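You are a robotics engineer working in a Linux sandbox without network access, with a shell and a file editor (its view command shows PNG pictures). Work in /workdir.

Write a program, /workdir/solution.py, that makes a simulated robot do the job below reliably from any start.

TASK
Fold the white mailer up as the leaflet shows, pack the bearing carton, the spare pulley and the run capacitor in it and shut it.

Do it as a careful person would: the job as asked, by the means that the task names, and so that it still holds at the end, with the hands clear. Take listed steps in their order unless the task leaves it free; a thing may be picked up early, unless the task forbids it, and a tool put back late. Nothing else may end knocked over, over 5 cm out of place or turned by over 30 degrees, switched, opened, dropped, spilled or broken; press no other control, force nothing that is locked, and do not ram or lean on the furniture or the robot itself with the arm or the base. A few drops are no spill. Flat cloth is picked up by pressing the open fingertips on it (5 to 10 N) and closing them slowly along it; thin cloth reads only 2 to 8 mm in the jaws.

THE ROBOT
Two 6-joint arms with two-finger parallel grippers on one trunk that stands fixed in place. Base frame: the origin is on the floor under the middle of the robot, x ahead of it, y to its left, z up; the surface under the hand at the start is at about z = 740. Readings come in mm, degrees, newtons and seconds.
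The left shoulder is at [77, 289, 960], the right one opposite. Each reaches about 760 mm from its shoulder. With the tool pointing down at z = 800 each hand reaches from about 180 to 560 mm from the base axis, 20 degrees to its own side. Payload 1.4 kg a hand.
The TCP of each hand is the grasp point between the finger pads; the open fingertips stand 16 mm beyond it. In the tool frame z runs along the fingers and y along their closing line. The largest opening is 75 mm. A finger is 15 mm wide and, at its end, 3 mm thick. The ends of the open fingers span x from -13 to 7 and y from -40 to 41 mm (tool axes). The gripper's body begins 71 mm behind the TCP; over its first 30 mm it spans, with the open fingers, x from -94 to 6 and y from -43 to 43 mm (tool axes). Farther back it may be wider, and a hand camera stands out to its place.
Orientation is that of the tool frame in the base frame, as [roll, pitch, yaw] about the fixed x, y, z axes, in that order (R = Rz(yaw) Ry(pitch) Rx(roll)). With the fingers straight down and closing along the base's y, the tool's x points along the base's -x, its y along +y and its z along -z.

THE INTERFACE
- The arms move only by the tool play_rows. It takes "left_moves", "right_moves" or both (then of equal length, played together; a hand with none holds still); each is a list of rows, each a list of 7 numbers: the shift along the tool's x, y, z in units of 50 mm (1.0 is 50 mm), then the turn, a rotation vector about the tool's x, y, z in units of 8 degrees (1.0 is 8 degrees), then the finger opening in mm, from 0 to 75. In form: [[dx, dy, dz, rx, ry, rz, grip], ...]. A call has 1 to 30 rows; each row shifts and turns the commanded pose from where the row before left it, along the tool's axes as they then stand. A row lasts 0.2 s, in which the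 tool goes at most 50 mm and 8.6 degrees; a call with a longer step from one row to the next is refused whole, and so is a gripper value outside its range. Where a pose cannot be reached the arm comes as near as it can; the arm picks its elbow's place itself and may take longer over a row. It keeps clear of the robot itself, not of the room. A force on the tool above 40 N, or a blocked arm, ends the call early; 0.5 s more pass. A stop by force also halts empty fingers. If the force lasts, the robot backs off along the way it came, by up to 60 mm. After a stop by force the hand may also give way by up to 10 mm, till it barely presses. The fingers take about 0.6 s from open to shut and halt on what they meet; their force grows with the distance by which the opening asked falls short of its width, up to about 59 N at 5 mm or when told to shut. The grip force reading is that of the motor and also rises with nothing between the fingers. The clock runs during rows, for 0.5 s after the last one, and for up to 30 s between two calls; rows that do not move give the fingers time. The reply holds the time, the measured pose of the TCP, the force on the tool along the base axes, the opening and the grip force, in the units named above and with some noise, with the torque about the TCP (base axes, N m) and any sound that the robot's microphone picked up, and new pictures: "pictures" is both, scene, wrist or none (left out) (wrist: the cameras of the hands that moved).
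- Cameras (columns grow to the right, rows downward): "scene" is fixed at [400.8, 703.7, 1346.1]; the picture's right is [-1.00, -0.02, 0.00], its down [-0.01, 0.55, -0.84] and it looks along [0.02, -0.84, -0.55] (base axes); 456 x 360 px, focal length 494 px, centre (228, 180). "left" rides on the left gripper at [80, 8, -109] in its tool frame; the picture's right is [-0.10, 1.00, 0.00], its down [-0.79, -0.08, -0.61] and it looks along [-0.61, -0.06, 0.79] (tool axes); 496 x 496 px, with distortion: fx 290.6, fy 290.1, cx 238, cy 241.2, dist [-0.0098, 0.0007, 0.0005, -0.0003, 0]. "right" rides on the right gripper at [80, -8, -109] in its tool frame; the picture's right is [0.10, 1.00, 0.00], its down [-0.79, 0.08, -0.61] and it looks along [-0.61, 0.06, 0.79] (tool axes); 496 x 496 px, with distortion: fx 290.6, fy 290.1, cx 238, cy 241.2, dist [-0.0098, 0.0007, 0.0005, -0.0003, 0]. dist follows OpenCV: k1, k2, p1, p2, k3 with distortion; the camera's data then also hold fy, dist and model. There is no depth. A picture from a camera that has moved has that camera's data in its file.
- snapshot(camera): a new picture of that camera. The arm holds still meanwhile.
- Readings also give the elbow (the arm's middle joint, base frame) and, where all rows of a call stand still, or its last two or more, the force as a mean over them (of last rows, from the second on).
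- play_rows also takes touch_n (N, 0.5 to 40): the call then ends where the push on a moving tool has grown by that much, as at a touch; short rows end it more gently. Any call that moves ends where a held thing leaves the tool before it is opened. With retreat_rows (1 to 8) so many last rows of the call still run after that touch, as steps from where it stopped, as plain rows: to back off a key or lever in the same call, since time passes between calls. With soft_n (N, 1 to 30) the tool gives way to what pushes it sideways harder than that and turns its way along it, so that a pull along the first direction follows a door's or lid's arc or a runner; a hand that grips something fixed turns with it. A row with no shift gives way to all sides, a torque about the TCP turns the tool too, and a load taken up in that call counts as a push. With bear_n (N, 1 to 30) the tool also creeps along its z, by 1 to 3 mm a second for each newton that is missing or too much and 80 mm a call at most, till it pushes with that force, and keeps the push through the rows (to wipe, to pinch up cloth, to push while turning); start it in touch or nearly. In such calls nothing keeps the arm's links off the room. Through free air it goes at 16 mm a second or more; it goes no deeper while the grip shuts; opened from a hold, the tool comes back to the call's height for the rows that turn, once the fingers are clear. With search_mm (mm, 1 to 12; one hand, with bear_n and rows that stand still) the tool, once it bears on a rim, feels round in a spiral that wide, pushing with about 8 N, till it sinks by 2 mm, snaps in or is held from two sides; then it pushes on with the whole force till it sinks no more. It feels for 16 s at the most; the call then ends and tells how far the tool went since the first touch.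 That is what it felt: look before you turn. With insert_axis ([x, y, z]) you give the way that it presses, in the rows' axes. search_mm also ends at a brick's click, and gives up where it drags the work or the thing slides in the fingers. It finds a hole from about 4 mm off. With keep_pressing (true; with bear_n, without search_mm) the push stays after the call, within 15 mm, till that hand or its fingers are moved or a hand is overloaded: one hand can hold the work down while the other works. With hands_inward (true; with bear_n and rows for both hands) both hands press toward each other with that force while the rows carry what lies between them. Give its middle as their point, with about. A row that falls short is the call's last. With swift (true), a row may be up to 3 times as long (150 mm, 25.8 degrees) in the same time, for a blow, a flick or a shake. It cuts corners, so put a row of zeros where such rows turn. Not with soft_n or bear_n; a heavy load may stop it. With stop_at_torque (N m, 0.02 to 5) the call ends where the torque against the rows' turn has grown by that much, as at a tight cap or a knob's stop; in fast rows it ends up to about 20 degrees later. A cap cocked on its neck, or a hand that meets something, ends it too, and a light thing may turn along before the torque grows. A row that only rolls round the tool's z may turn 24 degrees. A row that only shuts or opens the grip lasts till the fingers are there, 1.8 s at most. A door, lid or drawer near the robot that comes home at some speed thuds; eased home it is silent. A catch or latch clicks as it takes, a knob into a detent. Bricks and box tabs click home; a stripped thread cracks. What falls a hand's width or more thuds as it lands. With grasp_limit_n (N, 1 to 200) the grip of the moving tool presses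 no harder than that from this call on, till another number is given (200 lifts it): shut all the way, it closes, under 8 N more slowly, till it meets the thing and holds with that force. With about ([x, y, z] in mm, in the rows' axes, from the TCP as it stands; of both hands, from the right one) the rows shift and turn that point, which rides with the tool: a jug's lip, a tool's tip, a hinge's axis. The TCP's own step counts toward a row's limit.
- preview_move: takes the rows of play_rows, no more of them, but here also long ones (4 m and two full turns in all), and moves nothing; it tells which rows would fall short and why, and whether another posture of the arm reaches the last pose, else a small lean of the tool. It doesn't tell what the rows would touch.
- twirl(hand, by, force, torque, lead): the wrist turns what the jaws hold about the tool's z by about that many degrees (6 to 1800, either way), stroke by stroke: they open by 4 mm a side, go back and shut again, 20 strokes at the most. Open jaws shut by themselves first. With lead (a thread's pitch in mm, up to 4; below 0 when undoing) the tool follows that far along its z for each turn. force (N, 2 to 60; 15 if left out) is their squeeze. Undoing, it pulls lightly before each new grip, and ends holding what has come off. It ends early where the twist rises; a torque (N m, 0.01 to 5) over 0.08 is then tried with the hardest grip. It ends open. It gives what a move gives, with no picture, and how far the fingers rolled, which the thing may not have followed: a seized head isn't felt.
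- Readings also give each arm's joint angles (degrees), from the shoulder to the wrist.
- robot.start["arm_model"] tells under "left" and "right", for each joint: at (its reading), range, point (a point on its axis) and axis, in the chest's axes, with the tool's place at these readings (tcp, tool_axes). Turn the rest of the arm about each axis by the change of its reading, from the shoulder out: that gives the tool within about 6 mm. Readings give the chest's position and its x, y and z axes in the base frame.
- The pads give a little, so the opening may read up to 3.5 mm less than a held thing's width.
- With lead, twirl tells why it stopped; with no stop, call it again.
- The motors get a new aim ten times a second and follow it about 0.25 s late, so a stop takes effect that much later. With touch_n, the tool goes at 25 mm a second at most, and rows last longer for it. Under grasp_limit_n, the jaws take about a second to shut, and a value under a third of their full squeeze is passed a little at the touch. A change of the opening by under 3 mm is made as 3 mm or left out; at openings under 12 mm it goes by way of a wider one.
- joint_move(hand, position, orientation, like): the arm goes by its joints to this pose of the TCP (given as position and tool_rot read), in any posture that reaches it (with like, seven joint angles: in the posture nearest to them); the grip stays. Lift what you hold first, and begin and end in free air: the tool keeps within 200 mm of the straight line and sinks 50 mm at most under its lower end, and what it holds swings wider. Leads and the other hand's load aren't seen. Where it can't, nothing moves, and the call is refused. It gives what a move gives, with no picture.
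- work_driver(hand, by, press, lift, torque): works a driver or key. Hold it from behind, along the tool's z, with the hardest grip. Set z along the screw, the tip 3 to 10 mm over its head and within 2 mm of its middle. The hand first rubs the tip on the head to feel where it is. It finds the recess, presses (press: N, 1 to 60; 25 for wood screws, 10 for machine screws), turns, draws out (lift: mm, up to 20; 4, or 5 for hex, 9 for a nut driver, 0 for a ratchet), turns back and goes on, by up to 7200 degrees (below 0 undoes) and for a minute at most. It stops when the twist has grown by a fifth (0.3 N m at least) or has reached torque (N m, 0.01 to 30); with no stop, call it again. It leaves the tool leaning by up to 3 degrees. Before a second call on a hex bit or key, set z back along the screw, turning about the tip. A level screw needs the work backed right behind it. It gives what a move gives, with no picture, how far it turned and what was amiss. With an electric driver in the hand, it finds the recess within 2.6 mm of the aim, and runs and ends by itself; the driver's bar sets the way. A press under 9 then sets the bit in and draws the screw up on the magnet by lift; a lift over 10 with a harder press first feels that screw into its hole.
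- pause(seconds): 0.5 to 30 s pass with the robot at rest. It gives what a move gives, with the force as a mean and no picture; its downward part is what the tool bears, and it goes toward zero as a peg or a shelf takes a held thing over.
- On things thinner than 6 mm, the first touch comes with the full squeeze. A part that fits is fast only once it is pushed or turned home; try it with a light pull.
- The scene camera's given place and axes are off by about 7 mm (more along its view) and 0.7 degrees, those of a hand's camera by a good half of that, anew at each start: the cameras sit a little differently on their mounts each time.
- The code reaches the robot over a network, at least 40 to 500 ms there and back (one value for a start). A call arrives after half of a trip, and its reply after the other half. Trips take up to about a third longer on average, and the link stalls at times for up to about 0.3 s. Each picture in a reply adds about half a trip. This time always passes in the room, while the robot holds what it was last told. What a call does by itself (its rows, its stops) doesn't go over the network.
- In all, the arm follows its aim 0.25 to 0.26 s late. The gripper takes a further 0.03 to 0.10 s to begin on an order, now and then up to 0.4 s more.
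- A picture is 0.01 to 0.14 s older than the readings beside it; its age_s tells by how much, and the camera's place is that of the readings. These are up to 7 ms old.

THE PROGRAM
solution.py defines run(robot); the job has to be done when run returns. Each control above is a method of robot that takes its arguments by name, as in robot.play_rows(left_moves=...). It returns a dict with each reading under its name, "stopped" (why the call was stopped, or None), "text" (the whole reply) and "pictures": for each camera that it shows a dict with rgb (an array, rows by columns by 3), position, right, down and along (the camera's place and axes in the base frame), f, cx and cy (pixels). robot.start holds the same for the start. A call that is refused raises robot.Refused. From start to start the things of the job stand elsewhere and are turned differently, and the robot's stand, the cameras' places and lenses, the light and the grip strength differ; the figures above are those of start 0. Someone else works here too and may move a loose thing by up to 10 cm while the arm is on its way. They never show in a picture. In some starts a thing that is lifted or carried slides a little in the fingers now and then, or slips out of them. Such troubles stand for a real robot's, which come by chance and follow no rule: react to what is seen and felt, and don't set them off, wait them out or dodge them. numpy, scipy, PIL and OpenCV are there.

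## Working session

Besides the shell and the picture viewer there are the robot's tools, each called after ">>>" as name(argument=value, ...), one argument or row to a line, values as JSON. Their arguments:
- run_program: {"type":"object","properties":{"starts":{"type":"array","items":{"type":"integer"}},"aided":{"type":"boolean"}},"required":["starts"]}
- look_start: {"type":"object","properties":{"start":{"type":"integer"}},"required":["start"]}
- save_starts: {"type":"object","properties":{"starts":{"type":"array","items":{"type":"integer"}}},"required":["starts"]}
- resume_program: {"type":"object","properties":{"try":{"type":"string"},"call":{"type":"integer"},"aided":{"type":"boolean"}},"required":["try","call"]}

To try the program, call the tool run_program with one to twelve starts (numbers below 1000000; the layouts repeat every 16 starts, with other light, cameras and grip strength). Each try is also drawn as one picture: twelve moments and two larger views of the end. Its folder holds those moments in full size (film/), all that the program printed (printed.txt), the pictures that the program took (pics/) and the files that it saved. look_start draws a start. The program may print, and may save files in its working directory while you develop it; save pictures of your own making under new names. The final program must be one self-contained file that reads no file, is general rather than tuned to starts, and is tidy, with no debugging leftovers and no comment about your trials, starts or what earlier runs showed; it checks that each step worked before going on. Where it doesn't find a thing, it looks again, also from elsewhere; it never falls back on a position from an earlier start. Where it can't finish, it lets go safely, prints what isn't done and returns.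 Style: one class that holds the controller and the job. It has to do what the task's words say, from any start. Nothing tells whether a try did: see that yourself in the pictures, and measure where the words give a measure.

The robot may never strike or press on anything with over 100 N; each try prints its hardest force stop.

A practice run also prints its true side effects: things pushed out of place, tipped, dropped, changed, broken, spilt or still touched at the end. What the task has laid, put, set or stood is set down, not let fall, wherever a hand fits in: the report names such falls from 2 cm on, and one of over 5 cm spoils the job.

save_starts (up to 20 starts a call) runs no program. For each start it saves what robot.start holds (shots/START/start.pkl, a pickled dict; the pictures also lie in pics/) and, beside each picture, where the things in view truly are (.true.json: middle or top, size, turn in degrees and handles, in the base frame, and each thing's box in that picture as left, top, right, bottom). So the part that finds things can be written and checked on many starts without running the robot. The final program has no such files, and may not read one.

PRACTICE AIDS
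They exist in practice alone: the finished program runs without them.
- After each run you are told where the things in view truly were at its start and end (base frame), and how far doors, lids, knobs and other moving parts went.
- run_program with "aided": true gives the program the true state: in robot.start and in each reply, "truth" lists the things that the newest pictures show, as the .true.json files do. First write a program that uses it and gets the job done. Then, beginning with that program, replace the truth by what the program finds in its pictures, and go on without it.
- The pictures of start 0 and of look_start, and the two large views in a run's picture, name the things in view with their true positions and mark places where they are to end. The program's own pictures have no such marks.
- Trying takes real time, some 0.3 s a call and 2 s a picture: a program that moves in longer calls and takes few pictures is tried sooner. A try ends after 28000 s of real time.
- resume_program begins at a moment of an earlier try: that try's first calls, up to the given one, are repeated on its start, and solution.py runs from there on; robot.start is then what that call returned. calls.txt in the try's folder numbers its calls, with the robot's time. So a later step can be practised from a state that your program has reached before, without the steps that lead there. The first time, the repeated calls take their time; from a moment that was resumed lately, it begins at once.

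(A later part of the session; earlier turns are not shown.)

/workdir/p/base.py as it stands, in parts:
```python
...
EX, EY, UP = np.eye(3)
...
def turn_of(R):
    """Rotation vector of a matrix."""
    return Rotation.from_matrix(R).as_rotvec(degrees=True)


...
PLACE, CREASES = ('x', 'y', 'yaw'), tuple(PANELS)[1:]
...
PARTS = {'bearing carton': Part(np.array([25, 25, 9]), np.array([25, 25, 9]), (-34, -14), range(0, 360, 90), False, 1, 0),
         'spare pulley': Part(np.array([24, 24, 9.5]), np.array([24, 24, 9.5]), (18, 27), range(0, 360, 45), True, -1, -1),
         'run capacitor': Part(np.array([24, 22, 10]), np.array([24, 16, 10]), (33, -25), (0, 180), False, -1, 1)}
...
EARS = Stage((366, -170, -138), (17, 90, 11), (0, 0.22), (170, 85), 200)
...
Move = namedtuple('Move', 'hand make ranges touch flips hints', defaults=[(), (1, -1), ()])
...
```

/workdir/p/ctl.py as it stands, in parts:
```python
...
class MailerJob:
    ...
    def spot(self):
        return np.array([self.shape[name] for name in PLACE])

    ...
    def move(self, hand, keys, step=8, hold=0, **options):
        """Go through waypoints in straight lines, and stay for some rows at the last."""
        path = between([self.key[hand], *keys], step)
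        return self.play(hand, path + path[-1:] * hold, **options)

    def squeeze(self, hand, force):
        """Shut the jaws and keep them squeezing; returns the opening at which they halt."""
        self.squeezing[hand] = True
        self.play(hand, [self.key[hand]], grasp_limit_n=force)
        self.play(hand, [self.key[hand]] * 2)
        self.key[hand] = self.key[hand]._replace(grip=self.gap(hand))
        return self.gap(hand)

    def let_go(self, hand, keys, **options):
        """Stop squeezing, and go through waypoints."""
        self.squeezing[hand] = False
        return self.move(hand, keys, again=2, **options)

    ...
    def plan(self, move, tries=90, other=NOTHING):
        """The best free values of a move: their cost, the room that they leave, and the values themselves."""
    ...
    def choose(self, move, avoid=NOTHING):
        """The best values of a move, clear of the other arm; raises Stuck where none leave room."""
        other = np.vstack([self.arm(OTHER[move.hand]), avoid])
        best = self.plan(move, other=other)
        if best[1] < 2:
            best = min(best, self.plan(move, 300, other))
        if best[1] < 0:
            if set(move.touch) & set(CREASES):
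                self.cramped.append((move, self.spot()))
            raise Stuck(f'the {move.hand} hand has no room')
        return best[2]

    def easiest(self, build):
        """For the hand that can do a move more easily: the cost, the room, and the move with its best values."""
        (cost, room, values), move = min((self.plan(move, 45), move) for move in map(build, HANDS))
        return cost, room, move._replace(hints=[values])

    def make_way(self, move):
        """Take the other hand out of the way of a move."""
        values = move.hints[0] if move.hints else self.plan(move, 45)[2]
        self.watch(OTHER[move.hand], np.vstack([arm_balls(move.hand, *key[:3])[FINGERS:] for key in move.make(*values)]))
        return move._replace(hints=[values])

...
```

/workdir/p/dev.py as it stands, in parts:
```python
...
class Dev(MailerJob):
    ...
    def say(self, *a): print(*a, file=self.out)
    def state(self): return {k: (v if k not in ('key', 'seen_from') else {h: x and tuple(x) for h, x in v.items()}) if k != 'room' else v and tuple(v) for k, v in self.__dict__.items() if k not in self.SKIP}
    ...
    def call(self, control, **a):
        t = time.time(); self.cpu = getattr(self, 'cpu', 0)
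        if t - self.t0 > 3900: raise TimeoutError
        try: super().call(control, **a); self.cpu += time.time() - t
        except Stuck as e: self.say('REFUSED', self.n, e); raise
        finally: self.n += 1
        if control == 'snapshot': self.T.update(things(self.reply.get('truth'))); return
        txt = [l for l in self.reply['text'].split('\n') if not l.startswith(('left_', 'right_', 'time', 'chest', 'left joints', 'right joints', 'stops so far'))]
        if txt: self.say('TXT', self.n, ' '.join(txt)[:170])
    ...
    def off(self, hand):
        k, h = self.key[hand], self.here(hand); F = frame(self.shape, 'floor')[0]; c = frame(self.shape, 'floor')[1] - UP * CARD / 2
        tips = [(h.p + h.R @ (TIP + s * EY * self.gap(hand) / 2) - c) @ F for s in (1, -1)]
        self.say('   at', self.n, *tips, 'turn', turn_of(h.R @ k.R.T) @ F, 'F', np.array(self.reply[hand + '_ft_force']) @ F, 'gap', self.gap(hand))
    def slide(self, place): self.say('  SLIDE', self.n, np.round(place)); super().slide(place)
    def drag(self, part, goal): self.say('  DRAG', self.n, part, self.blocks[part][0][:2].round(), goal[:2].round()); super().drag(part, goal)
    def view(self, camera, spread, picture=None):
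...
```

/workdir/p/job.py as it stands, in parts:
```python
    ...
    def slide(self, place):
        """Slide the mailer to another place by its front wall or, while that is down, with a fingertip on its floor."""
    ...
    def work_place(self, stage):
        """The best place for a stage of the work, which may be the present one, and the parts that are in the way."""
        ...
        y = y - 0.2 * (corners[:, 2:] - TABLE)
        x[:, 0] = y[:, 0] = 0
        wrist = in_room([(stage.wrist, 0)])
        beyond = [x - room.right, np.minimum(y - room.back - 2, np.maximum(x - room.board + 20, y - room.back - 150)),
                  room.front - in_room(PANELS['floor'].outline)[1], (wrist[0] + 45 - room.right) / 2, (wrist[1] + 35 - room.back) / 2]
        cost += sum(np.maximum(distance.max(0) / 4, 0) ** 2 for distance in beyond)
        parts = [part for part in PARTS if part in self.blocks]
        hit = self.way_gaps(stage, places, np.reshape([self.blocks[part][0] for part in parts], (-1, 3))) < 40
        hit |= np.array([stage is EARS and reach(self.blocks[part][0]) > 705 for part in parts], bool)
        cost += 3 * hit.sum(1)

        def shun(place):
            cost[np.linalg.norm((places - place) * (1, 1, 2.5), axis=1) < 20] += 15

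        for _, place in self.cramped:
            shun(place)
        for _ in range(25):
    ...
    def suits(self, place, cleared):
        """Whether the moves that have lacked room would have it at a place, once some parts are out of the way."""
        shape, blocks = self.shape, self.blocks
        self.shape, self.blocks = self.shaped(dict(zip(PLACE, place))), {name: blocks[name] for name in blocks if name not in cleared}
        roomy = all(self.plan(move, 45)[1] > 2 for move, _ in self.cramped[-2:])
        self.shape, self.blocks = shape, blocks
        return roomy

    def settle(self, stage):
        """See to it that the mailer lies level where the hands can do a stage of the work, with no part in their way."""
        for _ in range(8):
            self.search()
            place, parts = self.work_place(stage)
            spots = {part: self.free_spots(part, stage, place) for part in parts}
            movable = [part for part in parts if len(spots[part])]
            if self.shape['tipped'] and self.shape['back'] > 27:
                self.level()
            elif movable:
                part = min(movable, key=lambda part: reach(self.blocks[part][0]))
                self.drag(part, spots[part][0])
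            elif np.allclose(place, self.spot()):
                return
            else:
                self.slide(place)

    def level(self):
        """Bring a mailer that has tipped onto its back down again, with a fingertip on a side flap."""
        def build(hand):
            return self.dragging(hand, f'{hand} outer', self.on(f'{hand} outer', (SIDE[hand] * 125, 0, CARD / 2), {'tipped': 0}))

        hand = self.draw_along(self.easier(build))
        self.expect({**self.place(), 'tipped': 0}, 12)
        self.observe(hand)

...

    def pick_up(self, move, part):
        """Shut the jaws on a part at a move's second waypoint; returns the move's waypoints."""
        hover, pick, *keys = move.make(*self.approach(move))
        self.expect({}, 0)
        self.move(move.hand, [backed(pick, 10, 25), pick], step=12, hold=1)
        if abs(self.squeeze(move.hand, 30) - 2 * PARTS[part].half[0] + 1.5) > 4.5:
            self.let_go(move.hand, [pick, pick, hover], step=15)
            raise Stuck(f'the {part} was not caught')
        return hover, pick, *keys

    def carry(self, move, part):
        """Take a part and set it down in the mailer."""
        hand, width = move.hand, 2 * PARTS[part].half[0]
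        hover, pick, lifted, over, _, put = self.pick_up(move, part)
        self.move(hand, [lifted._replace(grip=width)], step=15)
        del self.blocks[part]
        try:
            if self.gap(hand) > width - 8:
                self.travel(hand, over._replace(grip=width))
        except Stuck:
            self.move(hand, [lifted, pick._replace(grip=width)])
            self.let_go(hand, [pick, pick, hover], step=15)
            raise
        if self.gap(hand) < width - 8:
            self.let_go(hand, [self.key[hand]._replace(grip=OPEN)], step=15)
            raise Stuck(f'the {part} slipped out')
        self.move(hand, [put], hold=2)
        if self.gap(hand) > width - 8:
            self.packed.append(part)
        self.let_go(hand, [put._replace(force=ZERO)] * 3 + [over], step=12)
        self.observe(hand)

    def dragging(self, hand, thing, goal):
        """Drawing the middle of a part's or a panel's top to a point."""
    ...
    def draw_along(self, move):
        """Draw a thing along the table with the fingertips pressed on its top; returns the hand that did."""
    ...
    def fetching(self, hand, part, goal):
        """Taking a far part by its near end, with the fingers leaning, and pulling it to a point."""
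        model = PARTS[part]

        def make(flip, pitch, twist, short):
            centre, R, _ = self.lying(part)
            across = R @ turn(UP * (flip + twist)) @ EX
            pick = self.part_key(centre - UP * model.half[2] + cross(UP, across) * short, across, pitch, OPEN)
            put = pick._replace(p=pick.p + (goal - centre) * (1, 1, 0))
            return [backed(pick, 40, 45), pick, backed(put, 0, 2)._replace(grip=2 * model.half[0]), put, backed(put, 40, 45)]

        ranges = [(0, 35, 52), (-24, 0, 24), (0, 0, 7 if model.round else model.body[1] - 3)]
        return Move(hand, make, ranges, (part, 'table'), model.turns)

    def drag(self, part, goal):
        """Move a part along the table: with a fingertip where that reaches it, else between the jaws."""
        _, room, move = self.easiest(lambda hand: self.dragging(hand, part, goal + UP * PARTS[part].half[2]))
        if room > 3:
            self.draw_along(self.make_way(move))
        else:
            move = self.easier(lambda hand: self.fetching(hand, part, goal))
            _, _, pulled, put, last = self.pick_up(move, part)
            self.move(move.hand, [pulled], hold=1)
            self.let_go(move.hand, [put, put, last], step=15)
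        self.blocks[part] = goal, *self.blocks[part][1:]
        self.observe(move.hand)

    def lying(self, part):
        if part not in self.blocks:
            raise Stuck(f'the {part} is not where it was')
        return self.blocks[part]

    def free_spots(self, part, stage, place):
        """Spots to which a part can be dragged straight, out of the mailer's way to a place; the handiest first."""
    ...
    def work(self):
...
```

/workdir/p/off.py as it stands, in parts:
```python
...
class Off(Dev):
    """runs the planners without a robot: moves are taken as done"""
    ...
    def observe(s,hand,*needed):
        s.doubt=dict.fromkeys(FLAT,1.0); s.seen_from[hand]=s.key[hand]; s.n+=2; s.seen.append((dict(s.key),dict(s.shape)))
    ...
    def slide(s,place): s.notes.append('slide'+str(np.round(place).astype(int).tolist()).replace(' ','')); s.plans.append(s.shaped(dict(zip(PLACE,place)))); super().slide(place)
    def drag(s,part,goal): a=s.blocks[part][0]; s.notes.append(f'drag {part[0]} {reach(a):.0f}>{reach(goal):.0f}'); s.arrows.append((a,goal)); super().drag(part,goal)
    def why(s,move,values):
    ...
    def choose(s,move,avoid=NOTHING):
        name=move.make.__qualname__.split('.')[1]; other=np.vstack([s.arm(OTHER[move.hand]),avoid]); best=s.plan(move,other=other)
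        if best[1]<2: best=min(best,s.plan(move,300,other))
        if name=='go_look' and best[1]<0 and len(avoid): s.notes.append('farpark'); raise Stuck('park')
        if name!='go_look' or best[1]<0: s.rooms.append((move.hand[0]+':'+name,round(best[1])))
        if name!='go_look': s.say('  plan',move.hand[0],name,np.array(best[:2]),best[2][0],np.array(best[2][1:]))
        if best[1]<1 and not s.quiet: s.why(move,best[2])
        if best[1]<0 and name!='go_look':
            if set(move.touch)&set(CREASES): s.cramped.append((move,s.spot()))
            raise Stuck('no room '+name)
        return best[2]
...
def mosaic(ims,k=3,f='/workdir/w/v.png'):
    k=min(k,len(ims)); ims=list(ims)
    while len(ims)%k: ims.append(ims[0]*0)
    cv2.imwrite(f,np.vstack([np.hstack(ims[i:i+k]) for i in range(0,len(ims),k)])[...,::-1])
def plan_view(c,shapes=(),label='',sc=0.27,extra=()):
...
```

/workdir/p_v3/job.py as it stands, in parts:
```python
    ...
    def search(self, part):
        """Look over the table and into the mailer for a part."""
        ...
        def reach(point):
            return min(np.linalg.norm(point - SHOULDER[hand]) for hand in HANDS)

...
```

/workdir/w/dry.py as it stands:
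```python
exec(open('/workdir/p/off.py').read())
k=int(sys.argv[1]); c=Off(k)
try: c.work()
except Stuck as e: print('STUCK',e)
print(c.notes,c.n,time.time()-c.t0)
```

```bash
cd /workdir; cat p/base.py | sed -n 1,338p
```

```text
"""Fold the white mailer, pack the three parts in it and shut it.

Lengths are in mm, angles in degrees, forces in N.  The mailer's own frame has its origin in the
middle of the floor panel, X to the right, Y towards the lid and Z up.
"""
import re
from collections import namedtuple
from copy import copy
from functools import lru_cache, partial
from types import SimpleNamespace

import cv2
import numpy as np
from scipy.ndimage import map_coordinates
from scipy.optimize import least_squares
from scipy.spatial.distance import cdist
from scipy.spatial.transform import Rotation

HANDS = ('left', 'right')
OTHER = {'left': 'right', 'right': 'left'}
SIDE = {'left': -1, 'right': 1}
TABLE = 740.0
CARD = 3.0
EX, EY, UP = np.eye(3)
ZERO = np.zeros(3)


# ---------------------------------------------------------------- rotations

def cos(a):
    return np.cos(np.radians(a))


def sin(a):
    return np.sin(np.radians(a))


def unit(v):
    return np.asarray(v, float) / np.linalg.norm(v)


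def cross(a, b):
    return np.array([a[1] * b[2] - a[2] * b[1], a[2] * b[0] - a[0] * b[2], a[0] * b[1] - a[1] * b[0]])


def turn(vector):
    """Matrix of a rotation vector."""
    return cv2.Rodrigues(np.radians(np.asarray(vector, float)))[0]


def turn_of(R):
    """Rotation vector of a matrix."""
    return Rotation.from_matrix(R).as_rotvec(degrees=True)


def axes(along, across):
    """Tool axes with the fingers pointing one way and closing as near as may be along another."""
    z = unit(along)
    y = unit(across - z * (across @ z))
    return np.array([cross(y, z), y, z]).T


def wrap(a):
    return (a + 180) % 360 - 180


# ---------------------------------------------------------------- arms

SHOULDER = {'left': np.array([60, 300, 960.0]), 'right': np.array([60, -300, 960.0])}
PLANK = np.array([60, 0, 875]), np.eye(3), np.array([120, 410, 22])
JOINT_LOW = np.array([-148, -88, -75, -88, -88, -118.0])
JOINT_HIGH = np.array([148, 118, 85, 88, 88, 118.0])
STIFFNESS = np.array([65, 75, 60, 13, 11, 8.0])  # N m / rad
FLANGE = np.array([[0, 0, 1.0], [0, 1, 0], [-1, 0, 0]])
WRIST_TO_TCP = np.array([44, 0, 166.3])
TIP = np.array([-3, 0, 16.0])
CAMERA = np.array([80, 0, -109.0])
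OPEN = 75.0

# How an arm differs from its readings: camera shift (3) and turn (3), joint offsets (6),
# shift (3) and tilt (2) of the arm's foot, sag of two wrist joints (2).
ERROR_MEAN = np.r_[np.zeros(17), 0.8, 1.7]
ERROR_SPREAD = np.array([2, 2, 2.5, .5, .5, .5, 1.5, 1, 1, 4, 2, 2, 15, 15, 10, .7, .7, .3, .4])
# The postures in which these errors show: lean ahead, lean to the left, roll.
SURVEY = ((20, 0, -90), (10, 25, -55), (35, -25, -35), (0, 0, 0), (10, -25, 45), (35, 20, 60), (20, 0, 90))

Chain = namedtuple('Chain', 'p R shoulder elbow forearm wrist pitch_axis wrist_axis')


def chain(hand, q):
    """Forward kinematics."""
    yaw = turn(UP * q[0])
    side = yaw[:, 1]
    shoulder = SHOULDER[hand] + 20 * yaw[:, 0]
    elbow = shoulder + yaw @ turn(EY * q[1]) @ (0, 0, 264)
    forearm = elbow + yaw @ turn(EY * (q[1] + q[2])) @ (245, 0, 60)
    R = yaw @ turn(EY * (q[1] + q[2] + q[3]))
    wrist = forearm + 74 * R[:, 0]
    tool = R @ turn(UP * q[4]) @ turn(EX * q[5]) @ FLANGE
    return Chain(wrist + tool @ WRIST_TO_TCP, tool, shoulder, elbow, forearm, wrist, side, R[:, 2])


def joints(hand, p, R):
    """Inverse kinematics: the joint angles, and the mm by which the arm could stretch farther."""
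    w = p - R @ WRIST_TO_TCP - SHOULDER[hand]
    yaw = np.degrees(np.arctan2(w[1], w[0]))
    M = turn(-UP * yaw) @ R @ FLANGE.T
    pitch = np.arctan2(-M[2, 0], M[0, 0])
    if pitch < -np.pi / 2:
        pitch += 2 * np.pi
    r = np.hypot(w[0], w[1]) - 20 - 74 * np.cos(pitch)
    z = w[2] + 74 * np.sin(pitch)
    upper, lower, span = 264.0, 252.24, np.hypot(r, z)
    bend = np.arccos(min(1, max(-1, (span ** 2 - upper ** 2 - lower ** 2) / (2 * upper * lower))))
    q1 = np.degrees(np.arctan2(r, z) - np.arctan2(lower * np.sin(bend), upper + lower * np.cos(bend)))
    q2 = np.degrees(bend) - 76.24
    q4 = np.degrees(np.arcsin(min(1, max(-1, M[1, 0]))))
    q5 = np.degrees(np.arctan2(-M[1, 2], M[1, 1]))
    return np.array([yaw, q1, q2, np.degrees(pitch) - q1 - q2, q4, q5]), 512 - span


def give(hand, q, force, at):
    """Joint angles by which the aim must lead for the tool point `at` to push with a force."""
    c = chain(hand, q)
    point = c.p + c.R @ at
    hinges = ((UP, SHOULDER[hand]), (c.pitch_axis, c.shoulder), (c.pitch_axis, c.elbow), (c.pitch_axis, c.forearm),
              (c.wrist_axis, c.wrist), (c.R[:, 2], c.wrist))
    return np.degrees([cross(axis, point - on) @ force / 1000 for axis, on in hinges] / STIFFNESS)


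def joint_errors(hand, q, error):
    """Offsets of the joints, with the sag of the wrist under the hand's weight."""
    c = chain(hand, q)
    centre = c.wrist + c.R @ (5, 0, 75)
    pitch = cross(0.7 * (centre - c.forearm) + 0.6 * (c.wrist - c.forearm), -UP) @ c.pitch_axis
    side = cross(0.7 * (centre - c.wrist), -UP) @ c.wrist_axis
    return error[6:12] + 9.81e-3 * np.array([0, 0, 0, error[17] * pitch, error[18] * side, 0])


def true_pose(hand, q, error):
    """Where the tool truly is at these joint readings."""
    c = chain(hand, q + joint_errors(hand, q, error))
    foot, tilt = SHOULDER[hand] - 40 * UP, turn((error[15], error[16], 0))
    return tilt @ (c.p - foot) + foot + error[12:15], tilt @ c.R


def reading_for(hand, p, R, error):
    """The joint readings at which the tool truly is at a pose, and the stretch that is left."""
    foot, tilt = SHOULDER[hand] - 40 * UP, turn((error[15], error[16], 0))
    q, stretch = joints(hand, tilt.T @ (p - foot - error[12:15]) + foot, tilt.T @ R)
    return q - joint_errors(hand, q - error[6:12], error), stretch


def camera_pose(hand, q, error, mount):
    """Where a hand's camera truly is; `mount` is its given place and axes in the tool frame."""
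    p, R = true_pose(hand, q, error)
    return p + R @ (mount[0] + error[:3]), R @ mount[1] @ turn(error[3:6])


def reach(point):
    """The distance from the nearer shoulder."""
    return min(np.linalg.norm(point - shoulder) for shoulder in SHOULDER.values())


def finger_balls():
    """One finger as balls (x, y, z, radius) in the tool frame, its pad at y = 0."""
    balls = []
    for height, count in ((2, 2), (9, 3), (18, 3), (29, 4), (42, 4), (57, 4)):
        r = 1.5 + 0.177 * height
        balls += [(x, r, 16 - height, r) for x in np.linspace(7 - r, r - 13 - height, count)]
    return np.array(balls)


FINGER = finger_balls()
NOTHING = np.zeros((0, 4))
FINGERS = 2 * len(FINGER)
HAND = np.array([(x, y, -87, 19) for x in (-76, -44, -12) for y in (-25, 0, 25)]
                + [(-44, 0, -118, 33), (-44, 0, -145, 33), (*CAMERA, 19), (50, 0, -114, 12), (20, 0, -118, 14)])


def arm_balls(hand, p, R, grip):
    """The whole arm as balls (x, y, z, radius): fingers, hand, wrist, forearm."""
    c = chain(hand, joints(hand, p, R)[0])
    finger = FINGER + (0, grip / 2, 0, 0)
    tool = np.vstack([finger, finger * (1, -1, 1, 1), HAND])
    tool[:, :3] = tool[:, :3] @ R.T + p
    links = [(*c.wrist, 36), (*c.wrist + 62 * c.wrist_axis, 34), (*(c.wrist + c.forearm) / 2, 36), (*c.forearm, 38)]
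    links += [(*(c.forearm + (c.elbow - c.forearm) * t), 36) for t in (0.2, 0.4, 0.6, 0.8, 1)]
    return np.vstack([tool, links])


def body_balls(hand, q):
    """The upper arm, and its half of the plank that it stands on, as balls."""
    c = chain(hand, q)
    upper = [(*(c.shoulder + (c.elbow - c.shoulder) * t), 45) for t in np.arange(-0.2, 1.1, 0.15)]
    return np.array(upper + [(x, -SIDE[hand] * y, 875, 30) for x in range(-40, 161, 40) for y in range(20, 400, 37)])


# ---------------------------------------------------------------- the mailer

Panel = namedtuple('Panel', 'parent hinge out outline')


def blank():
    """The panels as they lie in the flat blank: parent, a point of the crease, the way out, outline."""
    def rectangle(x0, x1, y0, y1):
        return [(x0, y0), (x1, y0), (x1, y1), (x0, y1)]

    corner = [(77.6, 237), (77.6, 273), (74.8, 283.5), (67, 291.3), (56.5, 294.2)]
    panels = {
        'floor': (None, (0, 0), (0, 0), rectangle(-93.3, 93.3, -59, 59)),
        'front': ('floor', (0, -59), (0, -1), rectangle(-90, 90, -121.6, -59)),
        'back': ('floor', (0, 59), (0, 1), rectangle(-90, 90, 59, 121.9)),
        'lid': ('back', (0, 121.9), (0, 1), rectangle(-82, 82, 121.9, 237)),
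        'tuck': ('lid', (0, 237), (0, 1), corner + [(-x, y) for x, y in corner[::-1]]),
    }
    ear = [(90, 62), (144.5, 66), (144.5, 104.5), (119.7, 118), (90, 120.2)]
    wing = [(82, 124.5), (96, 128.2), (106.5, 135), (117.5, 146), (126.2, 157.7), (136.1, 173.5), (136.1, 211.8), (82, 231)]
    for side, s in SIDE.items():
        for name, parent, x, outline in (
                ('front ear', 'front', 90, [(x, -y) for x, y in ear]),
                ('back ear', 'back', 90, ear),
                ('outer', 'floor', 93.3, rectangle(93.3, 156.3, -60.3, 60.3)),
                ('top', f'{side} outer', 156.3, rectangle(156.3, 163.1, -56.4, 56.4)),
                ('inner', f'{side} top', 163.1, [(163.1, -56.2), (224, -53.2), (224, 53.2), (163.1, 56.2)]),
                ('wing', 'lid', 82, wing)):
            panels[f'{side} {name}'] = (parent, (s * x, 0), (s, 0), [(s * x, y) for x, y in outline])
    result = {}
    for name, (parent, hinge, out, outline) in panels.items():
        outline = np.array(outline, float)
        if cv2.contourArea(outline.astype('f4'), True) < 0:
            outline = outline[::-1]
        result[name] = Panel(parent, np.r_[hinge, 0.0], np.r_[out, 0.0], outline)
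    return result


def borders(outline, count=10):
    """A convex outline as lines (nx, ny, offset) with the outside positive."""
    step = np.roll(outline, -1, 0) - outline
    normal = step[:, ::-1] * (1, -1) / np.linalg.norm(step, axis=1)[:, None]
    return np.resize(np.c_[normal, -np.sum(normal * outline, 1)], (count, 3))


PANELS = blank()
INDEX = {name: i for i, name in enumerate(PANELS)}
BORDERS = np.array([borders(panel.outline) for panel in PANELS.values()])
# A shape is the mailer's place on the table, its tilt (right side up), whether it has tipped onto its back (0 or 1)
# and the angle of each crease.
SIDE_PARTS = ('outer', 'top', 'inner', 'front ear', 'back ear')
PLACE, CREASES = ('x', 'y', 'yaw'), tuple(PANELS)[1:]
FLAT = dict.fromkeys([*PLACE, 'tilt', 'tipped', *CREASES], 0.0)


@lru_cache(512)
def _frames(values):
    shape = dict(zip(FLAT, values))
    yaw, tilt, tip = turn(UP * shape['yaw']), turn(-EY * shape['tilt']), turn(-EX * shape['back'] * shape['tipped'])
    side, back = -EX * 93.3 * np.sign(shape['tilt']), PANELS['back'].hinge
    Rs = [yaw @ tilt @ tip]
    ts = [yaw @ (side - tilt @ side + back - tip @ back) + (shape['x'], shape['y'], TABLE + CARD / 2)]
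    for name, panel in list(PANELS.items())[1:]:
        R, t = Rs[INDEX[panel.parent]], ts[INDEX[panel.parent]]
        fold = turn(cross(panel.out, UP) * shape[name])
        Rs.append(R @ fold)
        ts.append(t + R @ (panel.hinge - fold @ panel.hinge))
    return np.array(Rs), np.array(ts)


def frames(shape):
    """For all panels, the turns and shifts that take blank coordinates to the base frame."""
    return _frames(tuple(shape[name] for name in FLAT))


def frame(shape, name):
    Rs, ts = frames(shape)
    return Rs[INDEX[name]], ts[INDEX[name]]


def panel_gaps(shape, points):
    """Distances (panels by points) from the card."""
    Rs, ts = frames(shape)
    local = (points[None] - ts[:, None]) @ Rs
    outside = (local[..., :2] @ BORDERS[..., :2].transpose(0, 2, 1) + BORDERS[:, None, :, 2]).max(2)
    return np.hypot(np.maximum(outside, 0), local[..., 2]) - CARD / 2


def block_gaps(points, centre, R, half):
    """Signed distances from a block."""
    d = np.abs((points - centre) @ R) - half
    return np.linalg.norm(np.maximum(d, 0), axis=1) + np.minimum(d.max(1), 0)


# The parts: half their size with and without what stands out, their place in the mailer, the turns at which
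# the jaws may take them, whether they are round, and how much blue and white print tell for or against them.
Part = namedtuple('Part', 'half body slot turns round blue printed')
PARTS = {'bearing carton': Part(np.array([25, 25, 9]), np.array([25, 25, 9]), (-34, -14), range(0, 360, 90), False, 1, 0),
         'spare pulley': Part(np.array([24, 24, 9.5]), np.array([24, 24, 9.5]), (18, 27), range(0, 360, 45), True, -1, -1),
         'run capacitor': Part(np.array([24, 22, 10]), np.array([24, 16, 10]), (33, -25), (0, 180), False, -1, 1)}

# A stage of the work: the mailer's place that suits the arms best (its mirror image is as good), by how much that may
# be missed, how x follows yaw and yaw follows y, the spot that the fingers need, and how far out the wrist goes.
Stage = namedtuple('Stage', 'place slack skew spot wrist')
FRONT = Stage((360, -150, -135), (25, 120, 100), (0, 0), (0, -125), 0)
EARS = Stage((366, -170, -138), (17, 90, 11), (0, 0.22), (170, 85), 200)
WALLS = Stage((392, -150, -97), (25, 50, 8), (-2.5, 0), (255, 0), 385)
LID = Stage((398, -130, -97), (25, 35, 9), (0, 0), (90, 0), 280)

# A waypoint: true pose of the TCP, opening, the force to push with, the tool point that pushes,
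# how the mailer's shape then differs from the present one, and what else the fingers may touch there.
Key = namedtuple('Key', 'p R grip force at change touch', defaults=[()])

# A move with free values: `make(flip, *values)` gives its waypoints, each range is (lowest, liked best, highest),
# `touch` names what the fingers may touch, and `hints` are values that were found good before.
Move = namedtuple('Move', 'hand make ranges touch flips hints', defaults=[(), (1, -1), ()])


def key_at(point, R, grip, force=ZERO, at=TIP, change=None):
    """The waypoint that puts the tool point `at` on a point."""
    return Key(point - R @ at, R, grip, force, np.asarray(at, float), change or {})


def backed(key, distance=0.0, up=0.0):
    """The waypoint drawn back along the fingers and raised, pushing on nothing."""
    return key._replace(p=key.p - key.R[:, 2] * distance + UP * up, force=ZERO)


def between(keys, step, angle=5, force=3, grip=8):
    """Waypoints in small steps from the first key on through the others."""
    path = []
    for a, b in zip(keys, keys[1:]):
        w = turn_of(a.R.T @ b.R)
        count = int(np.ceil(max(1, np.linalg.norm(b.p - a.p) / step, np.linalg.norm(w) / angle,
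                                np.linalg.norm(b.force - a.force) / force, abs(b.grip - a.grip) / grip)))
        for t in np.arange(1, count + 1) / count:
            path.append(b._replace(p=a.p + (b.p - a.p) * t, R=a.R @ turn(w * t), grip=a.grip + (b.grip - a.grip) * t,
                                   force=a.force + (b.force - a.force) * t))
    return path
```

```bash
cd /workdir; cat > w/df.py <<'E'
exec(open('/workdir/p/off.py').read())
k=int(sys.argv[1]); c=Off(k,True,False)
class Halt(Exception): pass
def tr(what,t):
    if 'pack' in what: raise Halt
c.trouble=tr
od=c.drag
def drag(part,goal):
    if len(c.latched)>1: pickle.dump((c.state(),part,goal),open(f'/workdir/w/far{k}.pkl','wb')); c.quiet=False; print('DRAG',part,c.blocks[part][0],turn_of(c.blocks[part][1]),goal)
    od(part,goal)
c.drag=drag
try: c.work()
except Halt: pass
E
(python3 w/df.py 1 > w/d1.txt & python3 w/df.py 3 > w/d3.txt; wait); tail -n 12 w/d1.txt w/d3.txt | cut -c1-200
```

```text
==> w/d1.txt <==
DRAG run capacitor [ 691. -114.  750.] [ 0.  0. -2.] [ 512.1 -274.7  750. ]
  DRAG 230 run capacitor [ 691. -114.] [ 512. -275.]
  plan r fetching [12504.    -29.4] 180 [ 52.  -20.5  13. ]
     [  4.  82. -76.  53.  45. -50.] room -5 {}
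     [  7.  90. -76.  43.  44. -47.] room -9 {'tuck/b20': -33, 'table': 4}
     [-16.  38.   6.  38.  52. -80.] room 36 {'rw/b-22': -3}

==> w/d3.txt <==
  plan r carrying [76.4  3.8] (0, -1) [ 37.9 -12. ]
== 218 pack the parts (23s)
  plan l carrying [75.3  3.8] (180, -1) [19.8  0. ]
== 231 pack the parts (25s)
DRAG spare pulley [ 696.  -112.   749.5] [  0.   0. -81.] [ 495.9 -170.3  749.5]
  DRAG 231 spare pulley [ 696. -112.] [ 496. -170.]
  plan r fetching [12308.8   -17.6] 225 [52.  17.2  7. ]
     [  5.  82. -76.  56.  47. -55.] room -15 {}
     [  7.  90. -76.  46.  45. -51.] room -18 {'tuck/b20': -14, 'table': 4}
     [  3.  43.  19.   2.  48. -57.] room 40 {'rw/b14': -8, 'table': 6}
     [  3.  43.  19.   2.  48. -57.] room 40 {'rw/b14': -8, 'table': 4}
     [ -1.  32.  18.  19.  49. -63.] room 39 {'rw/b8': -12}
```

```bash
cd /workdir; grep -h END runs/054*/out.txt; python3 - <<'E'
import re
s=open('/workdir/p/job.py').read()
s=s.replace("reach(self.blocks[part][0]) > 705","reach(self.blocks[part][0]) > 645")
s=s.replace("""        roomy = all(self.plan(move, 45)[1] > 2 for move, _ in self.cramped[-2:])
""","""        moves = [move for move, _ in self.cramped if all(name in self.blocks for name in move.touch if name in PARTS)]
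        roomy = all(self.plan(move, 45)[1] > 2 for move in moves[-2:])
""")
s=s.replace("""        self.blocks[part] = goal, *self.blocks[part][1:]
        self.observe(move.hand)""","""        self.blocks[part] = goal, *self.blocks[part][1:]
        self.cramped = [(move, place) for move, place in self.cramped if part not in move.touch]
        self.observe(move.hand)""")
open('/workdir/p/job.py','w').write(s)
s=open('/workdir/p/ctl.py').read()
s=s.replace("if set(move.touch) & set(CREASES):","if move.touch:")
open('/workdir/p/ctl.py','w').write(s)
s=open('/workdir/p/off.py').read()
s=s.replace("if set(move.touch)&set(CREASES):","if move.touch:")
open('/workdir/p/off.py','w').write(s)
E
grep -n "cramped" p/*.py | cut -c1-170; time python3 w/dryall.py "[1,3,14,9,7,10]" 2>&1 | cut -c1-330
```

```text
END 635 2409s, in calls 2253s
END 202 696s, in calls 554s
END 278 1037s, in calls 924s
END 711 2983s, in calls 2674s
END 592 2622s, in calls 2387s
END 741 3284s, in calls 2920s
END 223 815s, in calls 647s
END 619 2608s, in calls 2392s
p/ctl.py:27:        self.latched, self.packed, self.cramped = [], [], []
p/ctl.py:205:                self.cramped.append((move, self.spot()))
p/dev.py:29:    SKIP = ('cramped', 'play', 'settle', 'cpu', 'robot', 'reply', 'out', 'T', 'pics', 't0')
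p/dev.py:47:        self.shape = {**FLAT, **self.shape}; self.doubt = {**FLAT, **self.doubt}; self.cramped = []
p/job.py:243:        for _, place in self.cramped:
p/job.py:256:        moves = [move for move, _ in self.cramped if all(name in self.blocks for name in move.touch if name in PARTS)]
p/job.py:556:        self.cramped = [(move, place) for move, place in self.cramped if part not in move.touch]
p/job.py:699:        why, self.cramped, unsure = 'it does not stay', [], False
p/off.py:74:            if move.touch: s.cramped.append((move,s.spot()))
3 ok 334 drag s 696>644 slide[364,-165,-136] slide[372,-150,-92] drag r 521>517 | 
14 ok 362 drag s 698>501 slide[340,-180,-148] TROUBLE tilt the back wall up: no room lifting slide[348,-180,-156] drag b 538>554 slide[364,-165,-92] slide[396,-135,-96] drag r 618>499 | r:lifting-1
1 STUCK could not raise the front wall: no room fetching 83 drag s 549>615 drag r 691>658 TROUBLE raise the front wall: no room fetching drag r 691>658 TROUBLE raise the front wall: no room fetching drag r 691>658 TROUBLE raise the front wall: no room fetching drag r 691>658 TROUBLE raise the front wall: no room fetching drag r 
9 ok 358 drag b 703>658 drag b 658>509 drag s 714>622 slide[364,-180,-140] drag b 509>548 slide[388,-150,-96] drag r 637>518 | 
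7 ok 325 drag s 707>541 drag b 740>636 slide[388,-150,-96] drag r 578>490 | r:fetching2
10 ok 333 drag b 672>643 slide[364,-180,-140] slide[364,-150,-92] drag r 627>502 | 
real	2m18.887s
user	4m9.319s
sys	0m3.824s
```

```bash
cd /workdir; python3 w/dry.py 1 2>&1 | head -30 | cut -c1-200; python3 - <<'E'
exec(open('/workdir/p/off.py').read())
ims=[]
for k in range(16):
    c=Off(k,True,False)
    print(k,[(n[:3],c.blocks[n][0][:2].round().tolist(),round(reach(c.blocks[n][0])),round(turn_of(c.blocks[n][1])[2])) for n in PARTS])
    ims.append(plan_view(c,(),str(k)))
mosaic(ims,4)
E
```

```text
== 2 raise the front wall (0s)
  plan r pinching [1.2 6.9] (1, -1) [35.3  9.8]
== 12 raise the front wall (2s)
  plan r pinching [1.2 7. ] (1, -1) [35. 10.]
== 18 raise the front wall (5s)
  DRAG 18 spare pulley [ 551. -172.] [ 625. -182.]
  plan r dragging [0.9 7. ] 1 [-9.1 21.2 26.7]
  DRAG 26 run capacitor [ 691. -114.] [648. -93.]
  plan r fetching [544.9  -4.1] 180 [ 52. -24.  13.]
     [  5.  73. -58.  41.  43. -46.] room 1 {}
     [  8.  90. -76.  40.  42. -43.] room -4 {'table': 4}
TROUBLE raise the front wall no room fetching
== 29 raise the front wall (9s)
  DRAG 29 run capacitor [ 691. -114.] [648. -93.]
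  plan r fetching [544.9  -4.1] 180 [ 52. -24.  13.]
     [  5.  73. -58.  41.  43. -46.] room 1 {}
     [  8.  90. -76.  40.  42. -43.] room -4 {'table': 4}
TROUBLE raise the front wall no room fetching
== 32 raise the front wall (12s)
  DRAG 32 run capacitor [ 691. -114.] [648. -93.]
  plan r fetching [544.9  -4.1] 180 [ 52. -24.  13.]
     [  5.  73. -58.  41.  43. -46.] room 1 {}
     [  8.  90. -76.  40.  42. -43.] room -4 {'table': 4}
TROUBLE raise the front wall no room fetching
== 35 raise the front wall (16s)
  DRAG 35 run capacitor [ 691. -114.] [648. -93.]
  plan r fetching [544.9  -4.1] 180 [ 52. -24.  13.]
     [  5.  73. -58.  41.  43. -46.] room 1 {}
     [  8.  90. -76.  40.  42. -43.] room -4 {'table': 4}
TROUBLE raise the front wall no room fetching
0 [('bea', [509.0, 118.0], 528, 107), ('spa', [564.0, -58.0], 597, -30), ('run', [620.0, 89.0], 634, -49)]
1 [('bea', [566.0, 23.0], 614, -176), ('spa', [551.0, -172.0], 549, -57), ('run', [691.0, -114.0], 691, -2)]
2 [('bea', [552.0, -261.0], 537, 9), ('spa', [681.0, -288.0], 656, -32), ('run', [576.0, 7.0], 629, -114)]
3 [('bea', [587.0, 159.0], 585, -116), ('spa', [696.0, -112.0], 696, -81), ('run', [488.0, 90.0], 521, 167)]
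4 [('bea', [414.0, 365.0], 417, -73), ('spa', [397.0, 460.0], 428, -124), ('run', [531.0, 350.0], 518, 167)]
5 [('bea', [563.0, -85.0], 586, -12), ('spa', [594.0, -166.0], 589, 42), ('run', [573.0, 46.0], 610, 93)]
6 [('bea', [659.0, -232.0], 639, -117), ('spa', [633.0, -75.0], 651, -42), ('run', [514.0, 59.0], 555, 7)]
7 [('bea', [743.0, -108.0], 740, -103), ('spa', [684.0, 42.0], 707, -55), ('run', [539.0, 53.0], 578, 41)]
8 [('bea', [383.0, 264.0], 387, 86), ('spa', [598.0, 196.0], 587, -67), ('run', [282.0, 175.0], 330, -97)]
9 [('bea', [663.0, -6.0], 703, -21), ('spa', [735.0, -198.0], 714, 52), ('run', [614.0, 66.0], 637, -118)]
10 [('bea', [693.0, -223.0], 672, 23), ('spa', [613.0, 88.0], 629, -124), ('run', [584.0, -27.0], 627, -118)]
11 [('bea', [586.0, -14.0], 635, -154), ('spa', [628.0, -139.0], 627, -155), ('run', [529.0, 109.0], 548, -173)]
12 [('bea', [360.0, 411.0], 383, 175), ('spa', [433.0, 299.0], 428, -64), ('run', [277.0, 454.0], 339, -36)]
13 [('bea', [508.0, 82.0], 541, 50), ('spa', [631.0, 51.0], 658, 122), ('run', [579.0, 144.0], 581, -42)]
14 [('bea', [470.0, 22.0], 538, -8), ('spa', [684.0, -68.0], 698, 121), ('run', [587.0, -54.0], 618, -177)]
15 [('bea', [498.0, 456.0], 511, 144), ('spa', [502.0, 301.0], 490, 152), ('run', [323.0, 439.0], 364, 28)]
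```

View /workdir/w/v.png

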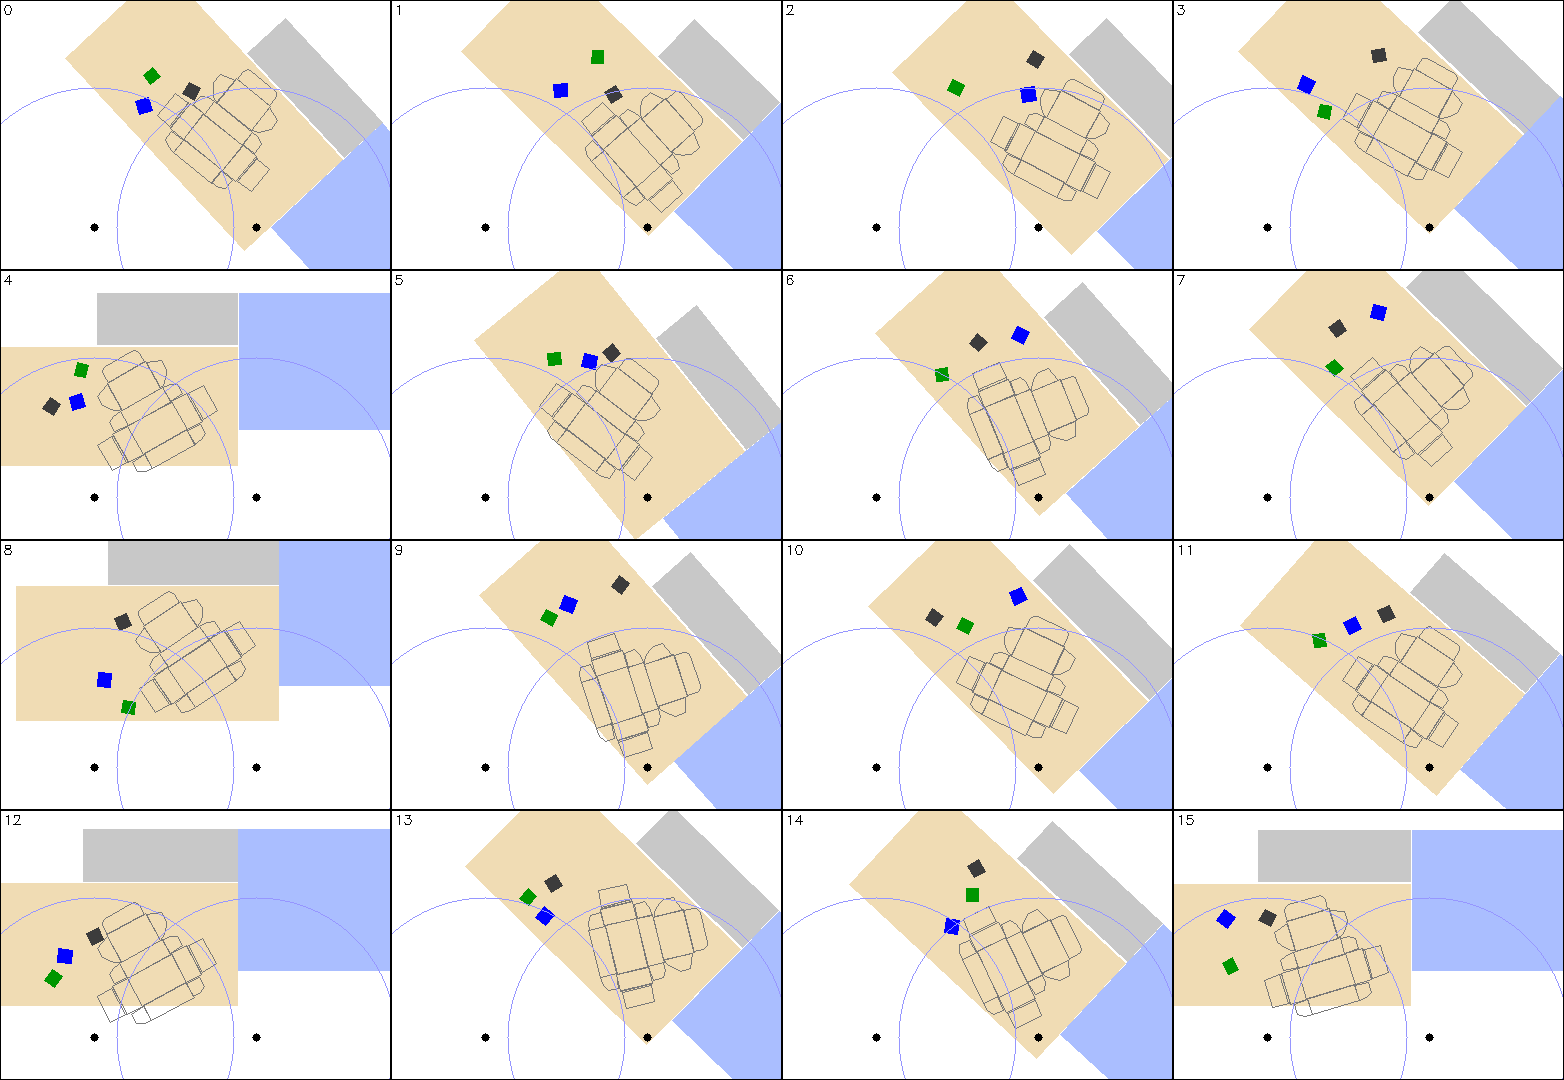

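```bash
cd /workdir; python3 - <<'E'
s=open('/workdir/p/job.py').read()
s=s.replace("""        hit |= np.array([stage is EARS and reach(self.blocks[part][0]) > 645 for part in parts], bool)
""","")
s=s.replace('''        """See to it that the mailer lies level where the hands can do a stage of the work, with no part in their way."""
        for _ in range(8):
            self.search()
            place, parts = self.work_place(stage)
            spots = {part: self.free_spots(part, stage, place) for part in parts}
            movable = [part for part in parts if len(spots[part])]
''','''        """See to it that the mailer lies level where the hands can do a stage of the work, with no part in their way.

        Far parts are drawn nearer while the lid is still flat.
        """
        for _ in range(8):
            self.search()
            place, in_way = self.work_place(stage)
            far = [part for part in PARTS if stage is EARS and part in self.blocks and reach(self.blocks[part][0]) > 645]
            spots = {part: self.free_spots(part, stage, place) for part in in_way + far}
            movable = [part for part in spots
                       if spots[part] and (part in in_way or reach(spots[part][0]) < reach(self.blocks[part][0]) - 30)]
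''')
s=s.replace('''    def pick_up(self, move, part):
        """Shut the jaws on a part at a move's second waypoint; returns the move's waypoints."""
''','''    def pick_up(self, move, part, least):
        """Shut the jaws on a part, at least so wide, at a move's second waypoint; returns the move's waypoints."""
''')
s=s.replace("if abs(self.squeeze(move.hand, 30) - 2 * PARTS[part].half[0] + 1.5) > 4.5:","if not least - 6 < self.squeeze(move.hand, 30) < 2 * PARTS[part].half[0] + 3:")
s=s.replace("self.pick_up(move, part)\n        self.move(hand, [lifted","self.pick_up(move, part, width)\n        self.move(hand, [lifted")
s=s.replace("_, _, pulled, put, last = self.pick_up(move, part)","_, _, pulled, put, last = self.pick_up(move, part, 2 * PARTS[part].body[1])")
s=s.replace("return Move(hand, make, ranges, (part, 'table'), model.turns)","return Move(hand, make, ranges, (part, 'table'), range(0, 360, 45 if model.round else 90))")
open('/workdir/p/job.py','w').write(s)
E
time python3 w/dryall.py "[1,3,14,9,7,10,0,5]" 2>&1 | cut -c1-330; grep -n "def part_blocks" -A25 p/sight.py | head -5; grep -n "^def " p/sight.py
```

```text
3 ok 334 drag s 696>644 slide[364,-165,-136] slide[372,-150,-92] drag r 521>517 | 
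1 ok 339 drag s 549>615 drag r 691>658 slide[364,-180,-140] slide[388,-165,-96] drag r 658>499 | 
9 ok 358 drag b 703>658 drag b 658>509 drag s 714>622 slide[364,-180,-140] drag b 509>548 slide[388,-150,-96] drag r 637>518 | 
14 ok 362 drag s 698>501 slide[340,-180,-148] TROUBLE tilt the back wall up: no room lifting slide[348,-180,-156] drag b 538>554 slide[364,-165,-92] slide[396,-135,-96] drag r 618>499 | r:lifting-1
7 ok 325 drag s 707>541 drag b 740>636 slide[388,-150,-96] drag r 578>490 | r:fetching2
10 ok 342 slide[364,-180,-140] drag b 672>619 slide[364,-150,-92] drag r 627>502 drag r 502>545 | 
5 ok 357 drag b 586>631 slide[340,-195,-140] TROUBLE tilt the back wall up: no room lifting slide[356,-180,-136] slide[396,-150,-100] drag b 631>498 | r:lifting-2
0 STUCK could not tilt the back wall up: no room fetching 92 drag s 597>648 drag s 648>502 TROUBLE tilt the back wall up: no room fetching drag s 648>500 TROUBLE tilt the back wall up: no room fetching drag s 648>500 TROUBLE tilt the back wall up: no room fetching drag s 648>500 TROUBLE tilt the back wall up: no room fetching dr
5:def ramp(value, low, high):
9:def project(view, points):
23:def look_up(image, pixels, outside=0):
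30:def camera_axes(picture):
35:def make_view(camera, picture, q, t, R, spread, balls, tint):
62:def rim():
80:def carries(name, other):
92:def hits(shape, eye, points):
102:def edges(shape, view):
132:def strength(step, card, wood, faint):
137:def strength_maps(view, slack):
158:def scores(view, e, pixels, slack):
167:def score(views, shape, slack):
171:def search_place(views, shape, reach, twist, step, count=1):
190:def search_crease(views, shape, name, expected, spread):
197:def match(view, e, reach):
216:def levers(shape, view, e):
231:def refine(views, shape, expected, spread, reaches=(8, 5, 3, 3)):
268:def locate(views, expected, spread):
282:def recognise(views, expected, spread, fixed):
298:def sighting(fit):
305:def calibrate(sightings, mounts, scene, shape):
333:def from_above(view, image, points):
339:def grid(centre, R, half, step):
345:def card_mask(view, shape):
355:def find_room(views, shape):
388:def part_mask(view, shape):
397:def part_scores(view, mask, shape, part, centre, yaw, shifts):
426:def fit_part(views, masks, shape, part, centre):
442:def find_parts(views, shape, room, parts):
real	2m45.718s
user	5m14.198s
sys	0m4.987s
```

```bash
cd /workdir; python3 - <<'E'
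s=open('/workdir/p/job.py').read()
a=s.index("    def settle(self, stage):"); b=s.index("    def level(self):")
s=s[:a]+'''    def settle(self, stage):
        """See to it that the mailer lies level where the hands can do a stage of the work, with no part in their way."""
        for _ in range(8):
            self.search()
            place, in_way = self.work_place(stage)
            if self.shape['tipped'] and self.shape['back'] > 27:
                self.level()
            elif not self.clear_way(stage, place, in_way):
                if np.allclose(place, self.spot()):
                    return
                self.slide(place)

    def clear_way(self, stage, place, in_way):
        """Draw a part out of the mailer's way or, while the lid is still flat, a far one nearer; returns whether one was."""
        reaches = {part: reach(self.blocks[part][0]) for part in PARTS if part in self.blocks}
        for part in sorted(reaches, key=reaches.get):
            if part in in_way or (stage is EARS and self.shape['back'] < 10 and reaches[part] > 645):
                spots = [spot for spot in self.free_spots(part, stage, place) if part in in_way or reach(spot) < reaches[part] - 30]
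                if any(self.drag(part, spot, 0) for spot in spots[:3]):
                    return True
        return False

'''+s[b:]
a=s.index("    def drag(self, part, goal):"); b=s.index("    def lying(self, part):")
s=s[:a]+'''    def drag(self, part, goal, least=-np.inf):
        """Move a part along the table, with a fingertip or else between the jaws, if there is so much room to."""
        _, room, move = self.easiest(lambda hand: self.dragging(hand, part, goal + UP * PARTS[part].half[2]))
        _, far_room, far_move = self.easiest(lambda hand: self.fetching(hand, part, goal)) if room < 3 else (0, room, None)
        if max(room, far_room) < least:
            return False
        if room >= far_room:
            hand = self.draw_along(self.make_way(move))
        else:
            hand, (_, _, pulled, put, last) = far_move.hand, self.pick_up(self.make_way(far_move), part, 2 * PARTS[part].body[1])
            self.move(hand, [pulled], hold=1)
            self.let_go(hand, [put, put, last], step=15)
        self.blocks[part] = goal, *self.blocks[part][1:]
        self.cramped = [(move, place) for move, place in self.cramped if part not in move.touch]
        self.observe(hand)
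        return True

'''+s[b:]
open('/workdir/p/job.py','w').write(s)
s=open('/workdir/p/dev.py').read()
s=s.replace("def drag(self, part, goal): self.say('  DRAG', self.n, part, self.blocks[part][0][:2].round(), goal[:2].round()); super().drag(part, goal)","def drag(self, part, goal, *a): self.say('  DRAG', self.n, part, self.blocks[part][0][:2].round(), goal[:2].round()); return super().drag(part, goal, *a)")
s=s.replace("t - self.t0 > 3900","t - self.t0 > 7000")
open('/workdir/p/dev.py','w').write(s)
s=open('/workdir/p/off.py').read()
s=s.replace("def drag(s,part,goal): a=s.blocks[part][0]; s.notes.append(f'drag {part[0]} {reach(a):.0f}>{reach(goal):.0f}'); s.arrows.append((a,goal)); super().drag(part,goal)",
"def drag(s,part,goal,*x):\n        a=s.blocks[part][0]; s.notes.append(f'drag {part[0]} {reach(a):.0f}>{reach(goal):.0f}'); s.arrows.append((a,goal)); r=super().drag(part,goal,*x); s.notes[-1]+='' if r else 'NO'; return r")
open('/workdir/p/off.py','w').write(s)
E
time python3 w/dryall.py "[0,1,2,6,13,7,9,10]" 2>&1 | cut -c1-330
```

```text
0 ok 331 drag s 597>648 slide[388,-150,-96] drag r 634>497 drag r 497>486 | 
1 ok 354 drag s 549>615 drag r 691>658 drag r 658>602 slide[364,-180,-140] slide[388,-165,-96] drag r 602>505 | l:fetching1
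6 ok 326 drag s 651>565 slide[364,-180,-140] slide[380,-165,-96] drag r 555>516 | 
2 ok 333 drag b 537>623 slide[364,-180,-140] slide[388,-150,-96] drag r 629>554 | 
13 ok 327 drag s 658>626 slide[364,-180,-140] slide[380,-150,-92] drag r 581>522 | 
7 ok 325 drag s 707>541 drag b 740>636 slide[388,-150,-96] drag r 578>490 | r:fetching2
9 ok 358 drag b 703>658 drag b 658>509 drag s 714>622 slide[364,-180,-140] drag b 509>548 slide[388,-150,-96] drag r 637>518 | 
10 ok 335 drag b 672>631 slide[364,-180,-140] slide[364,-150,-92] drag r 627>502 | 
real	2m28.810s
user	4m39.060s
sys	0m4.635s
```

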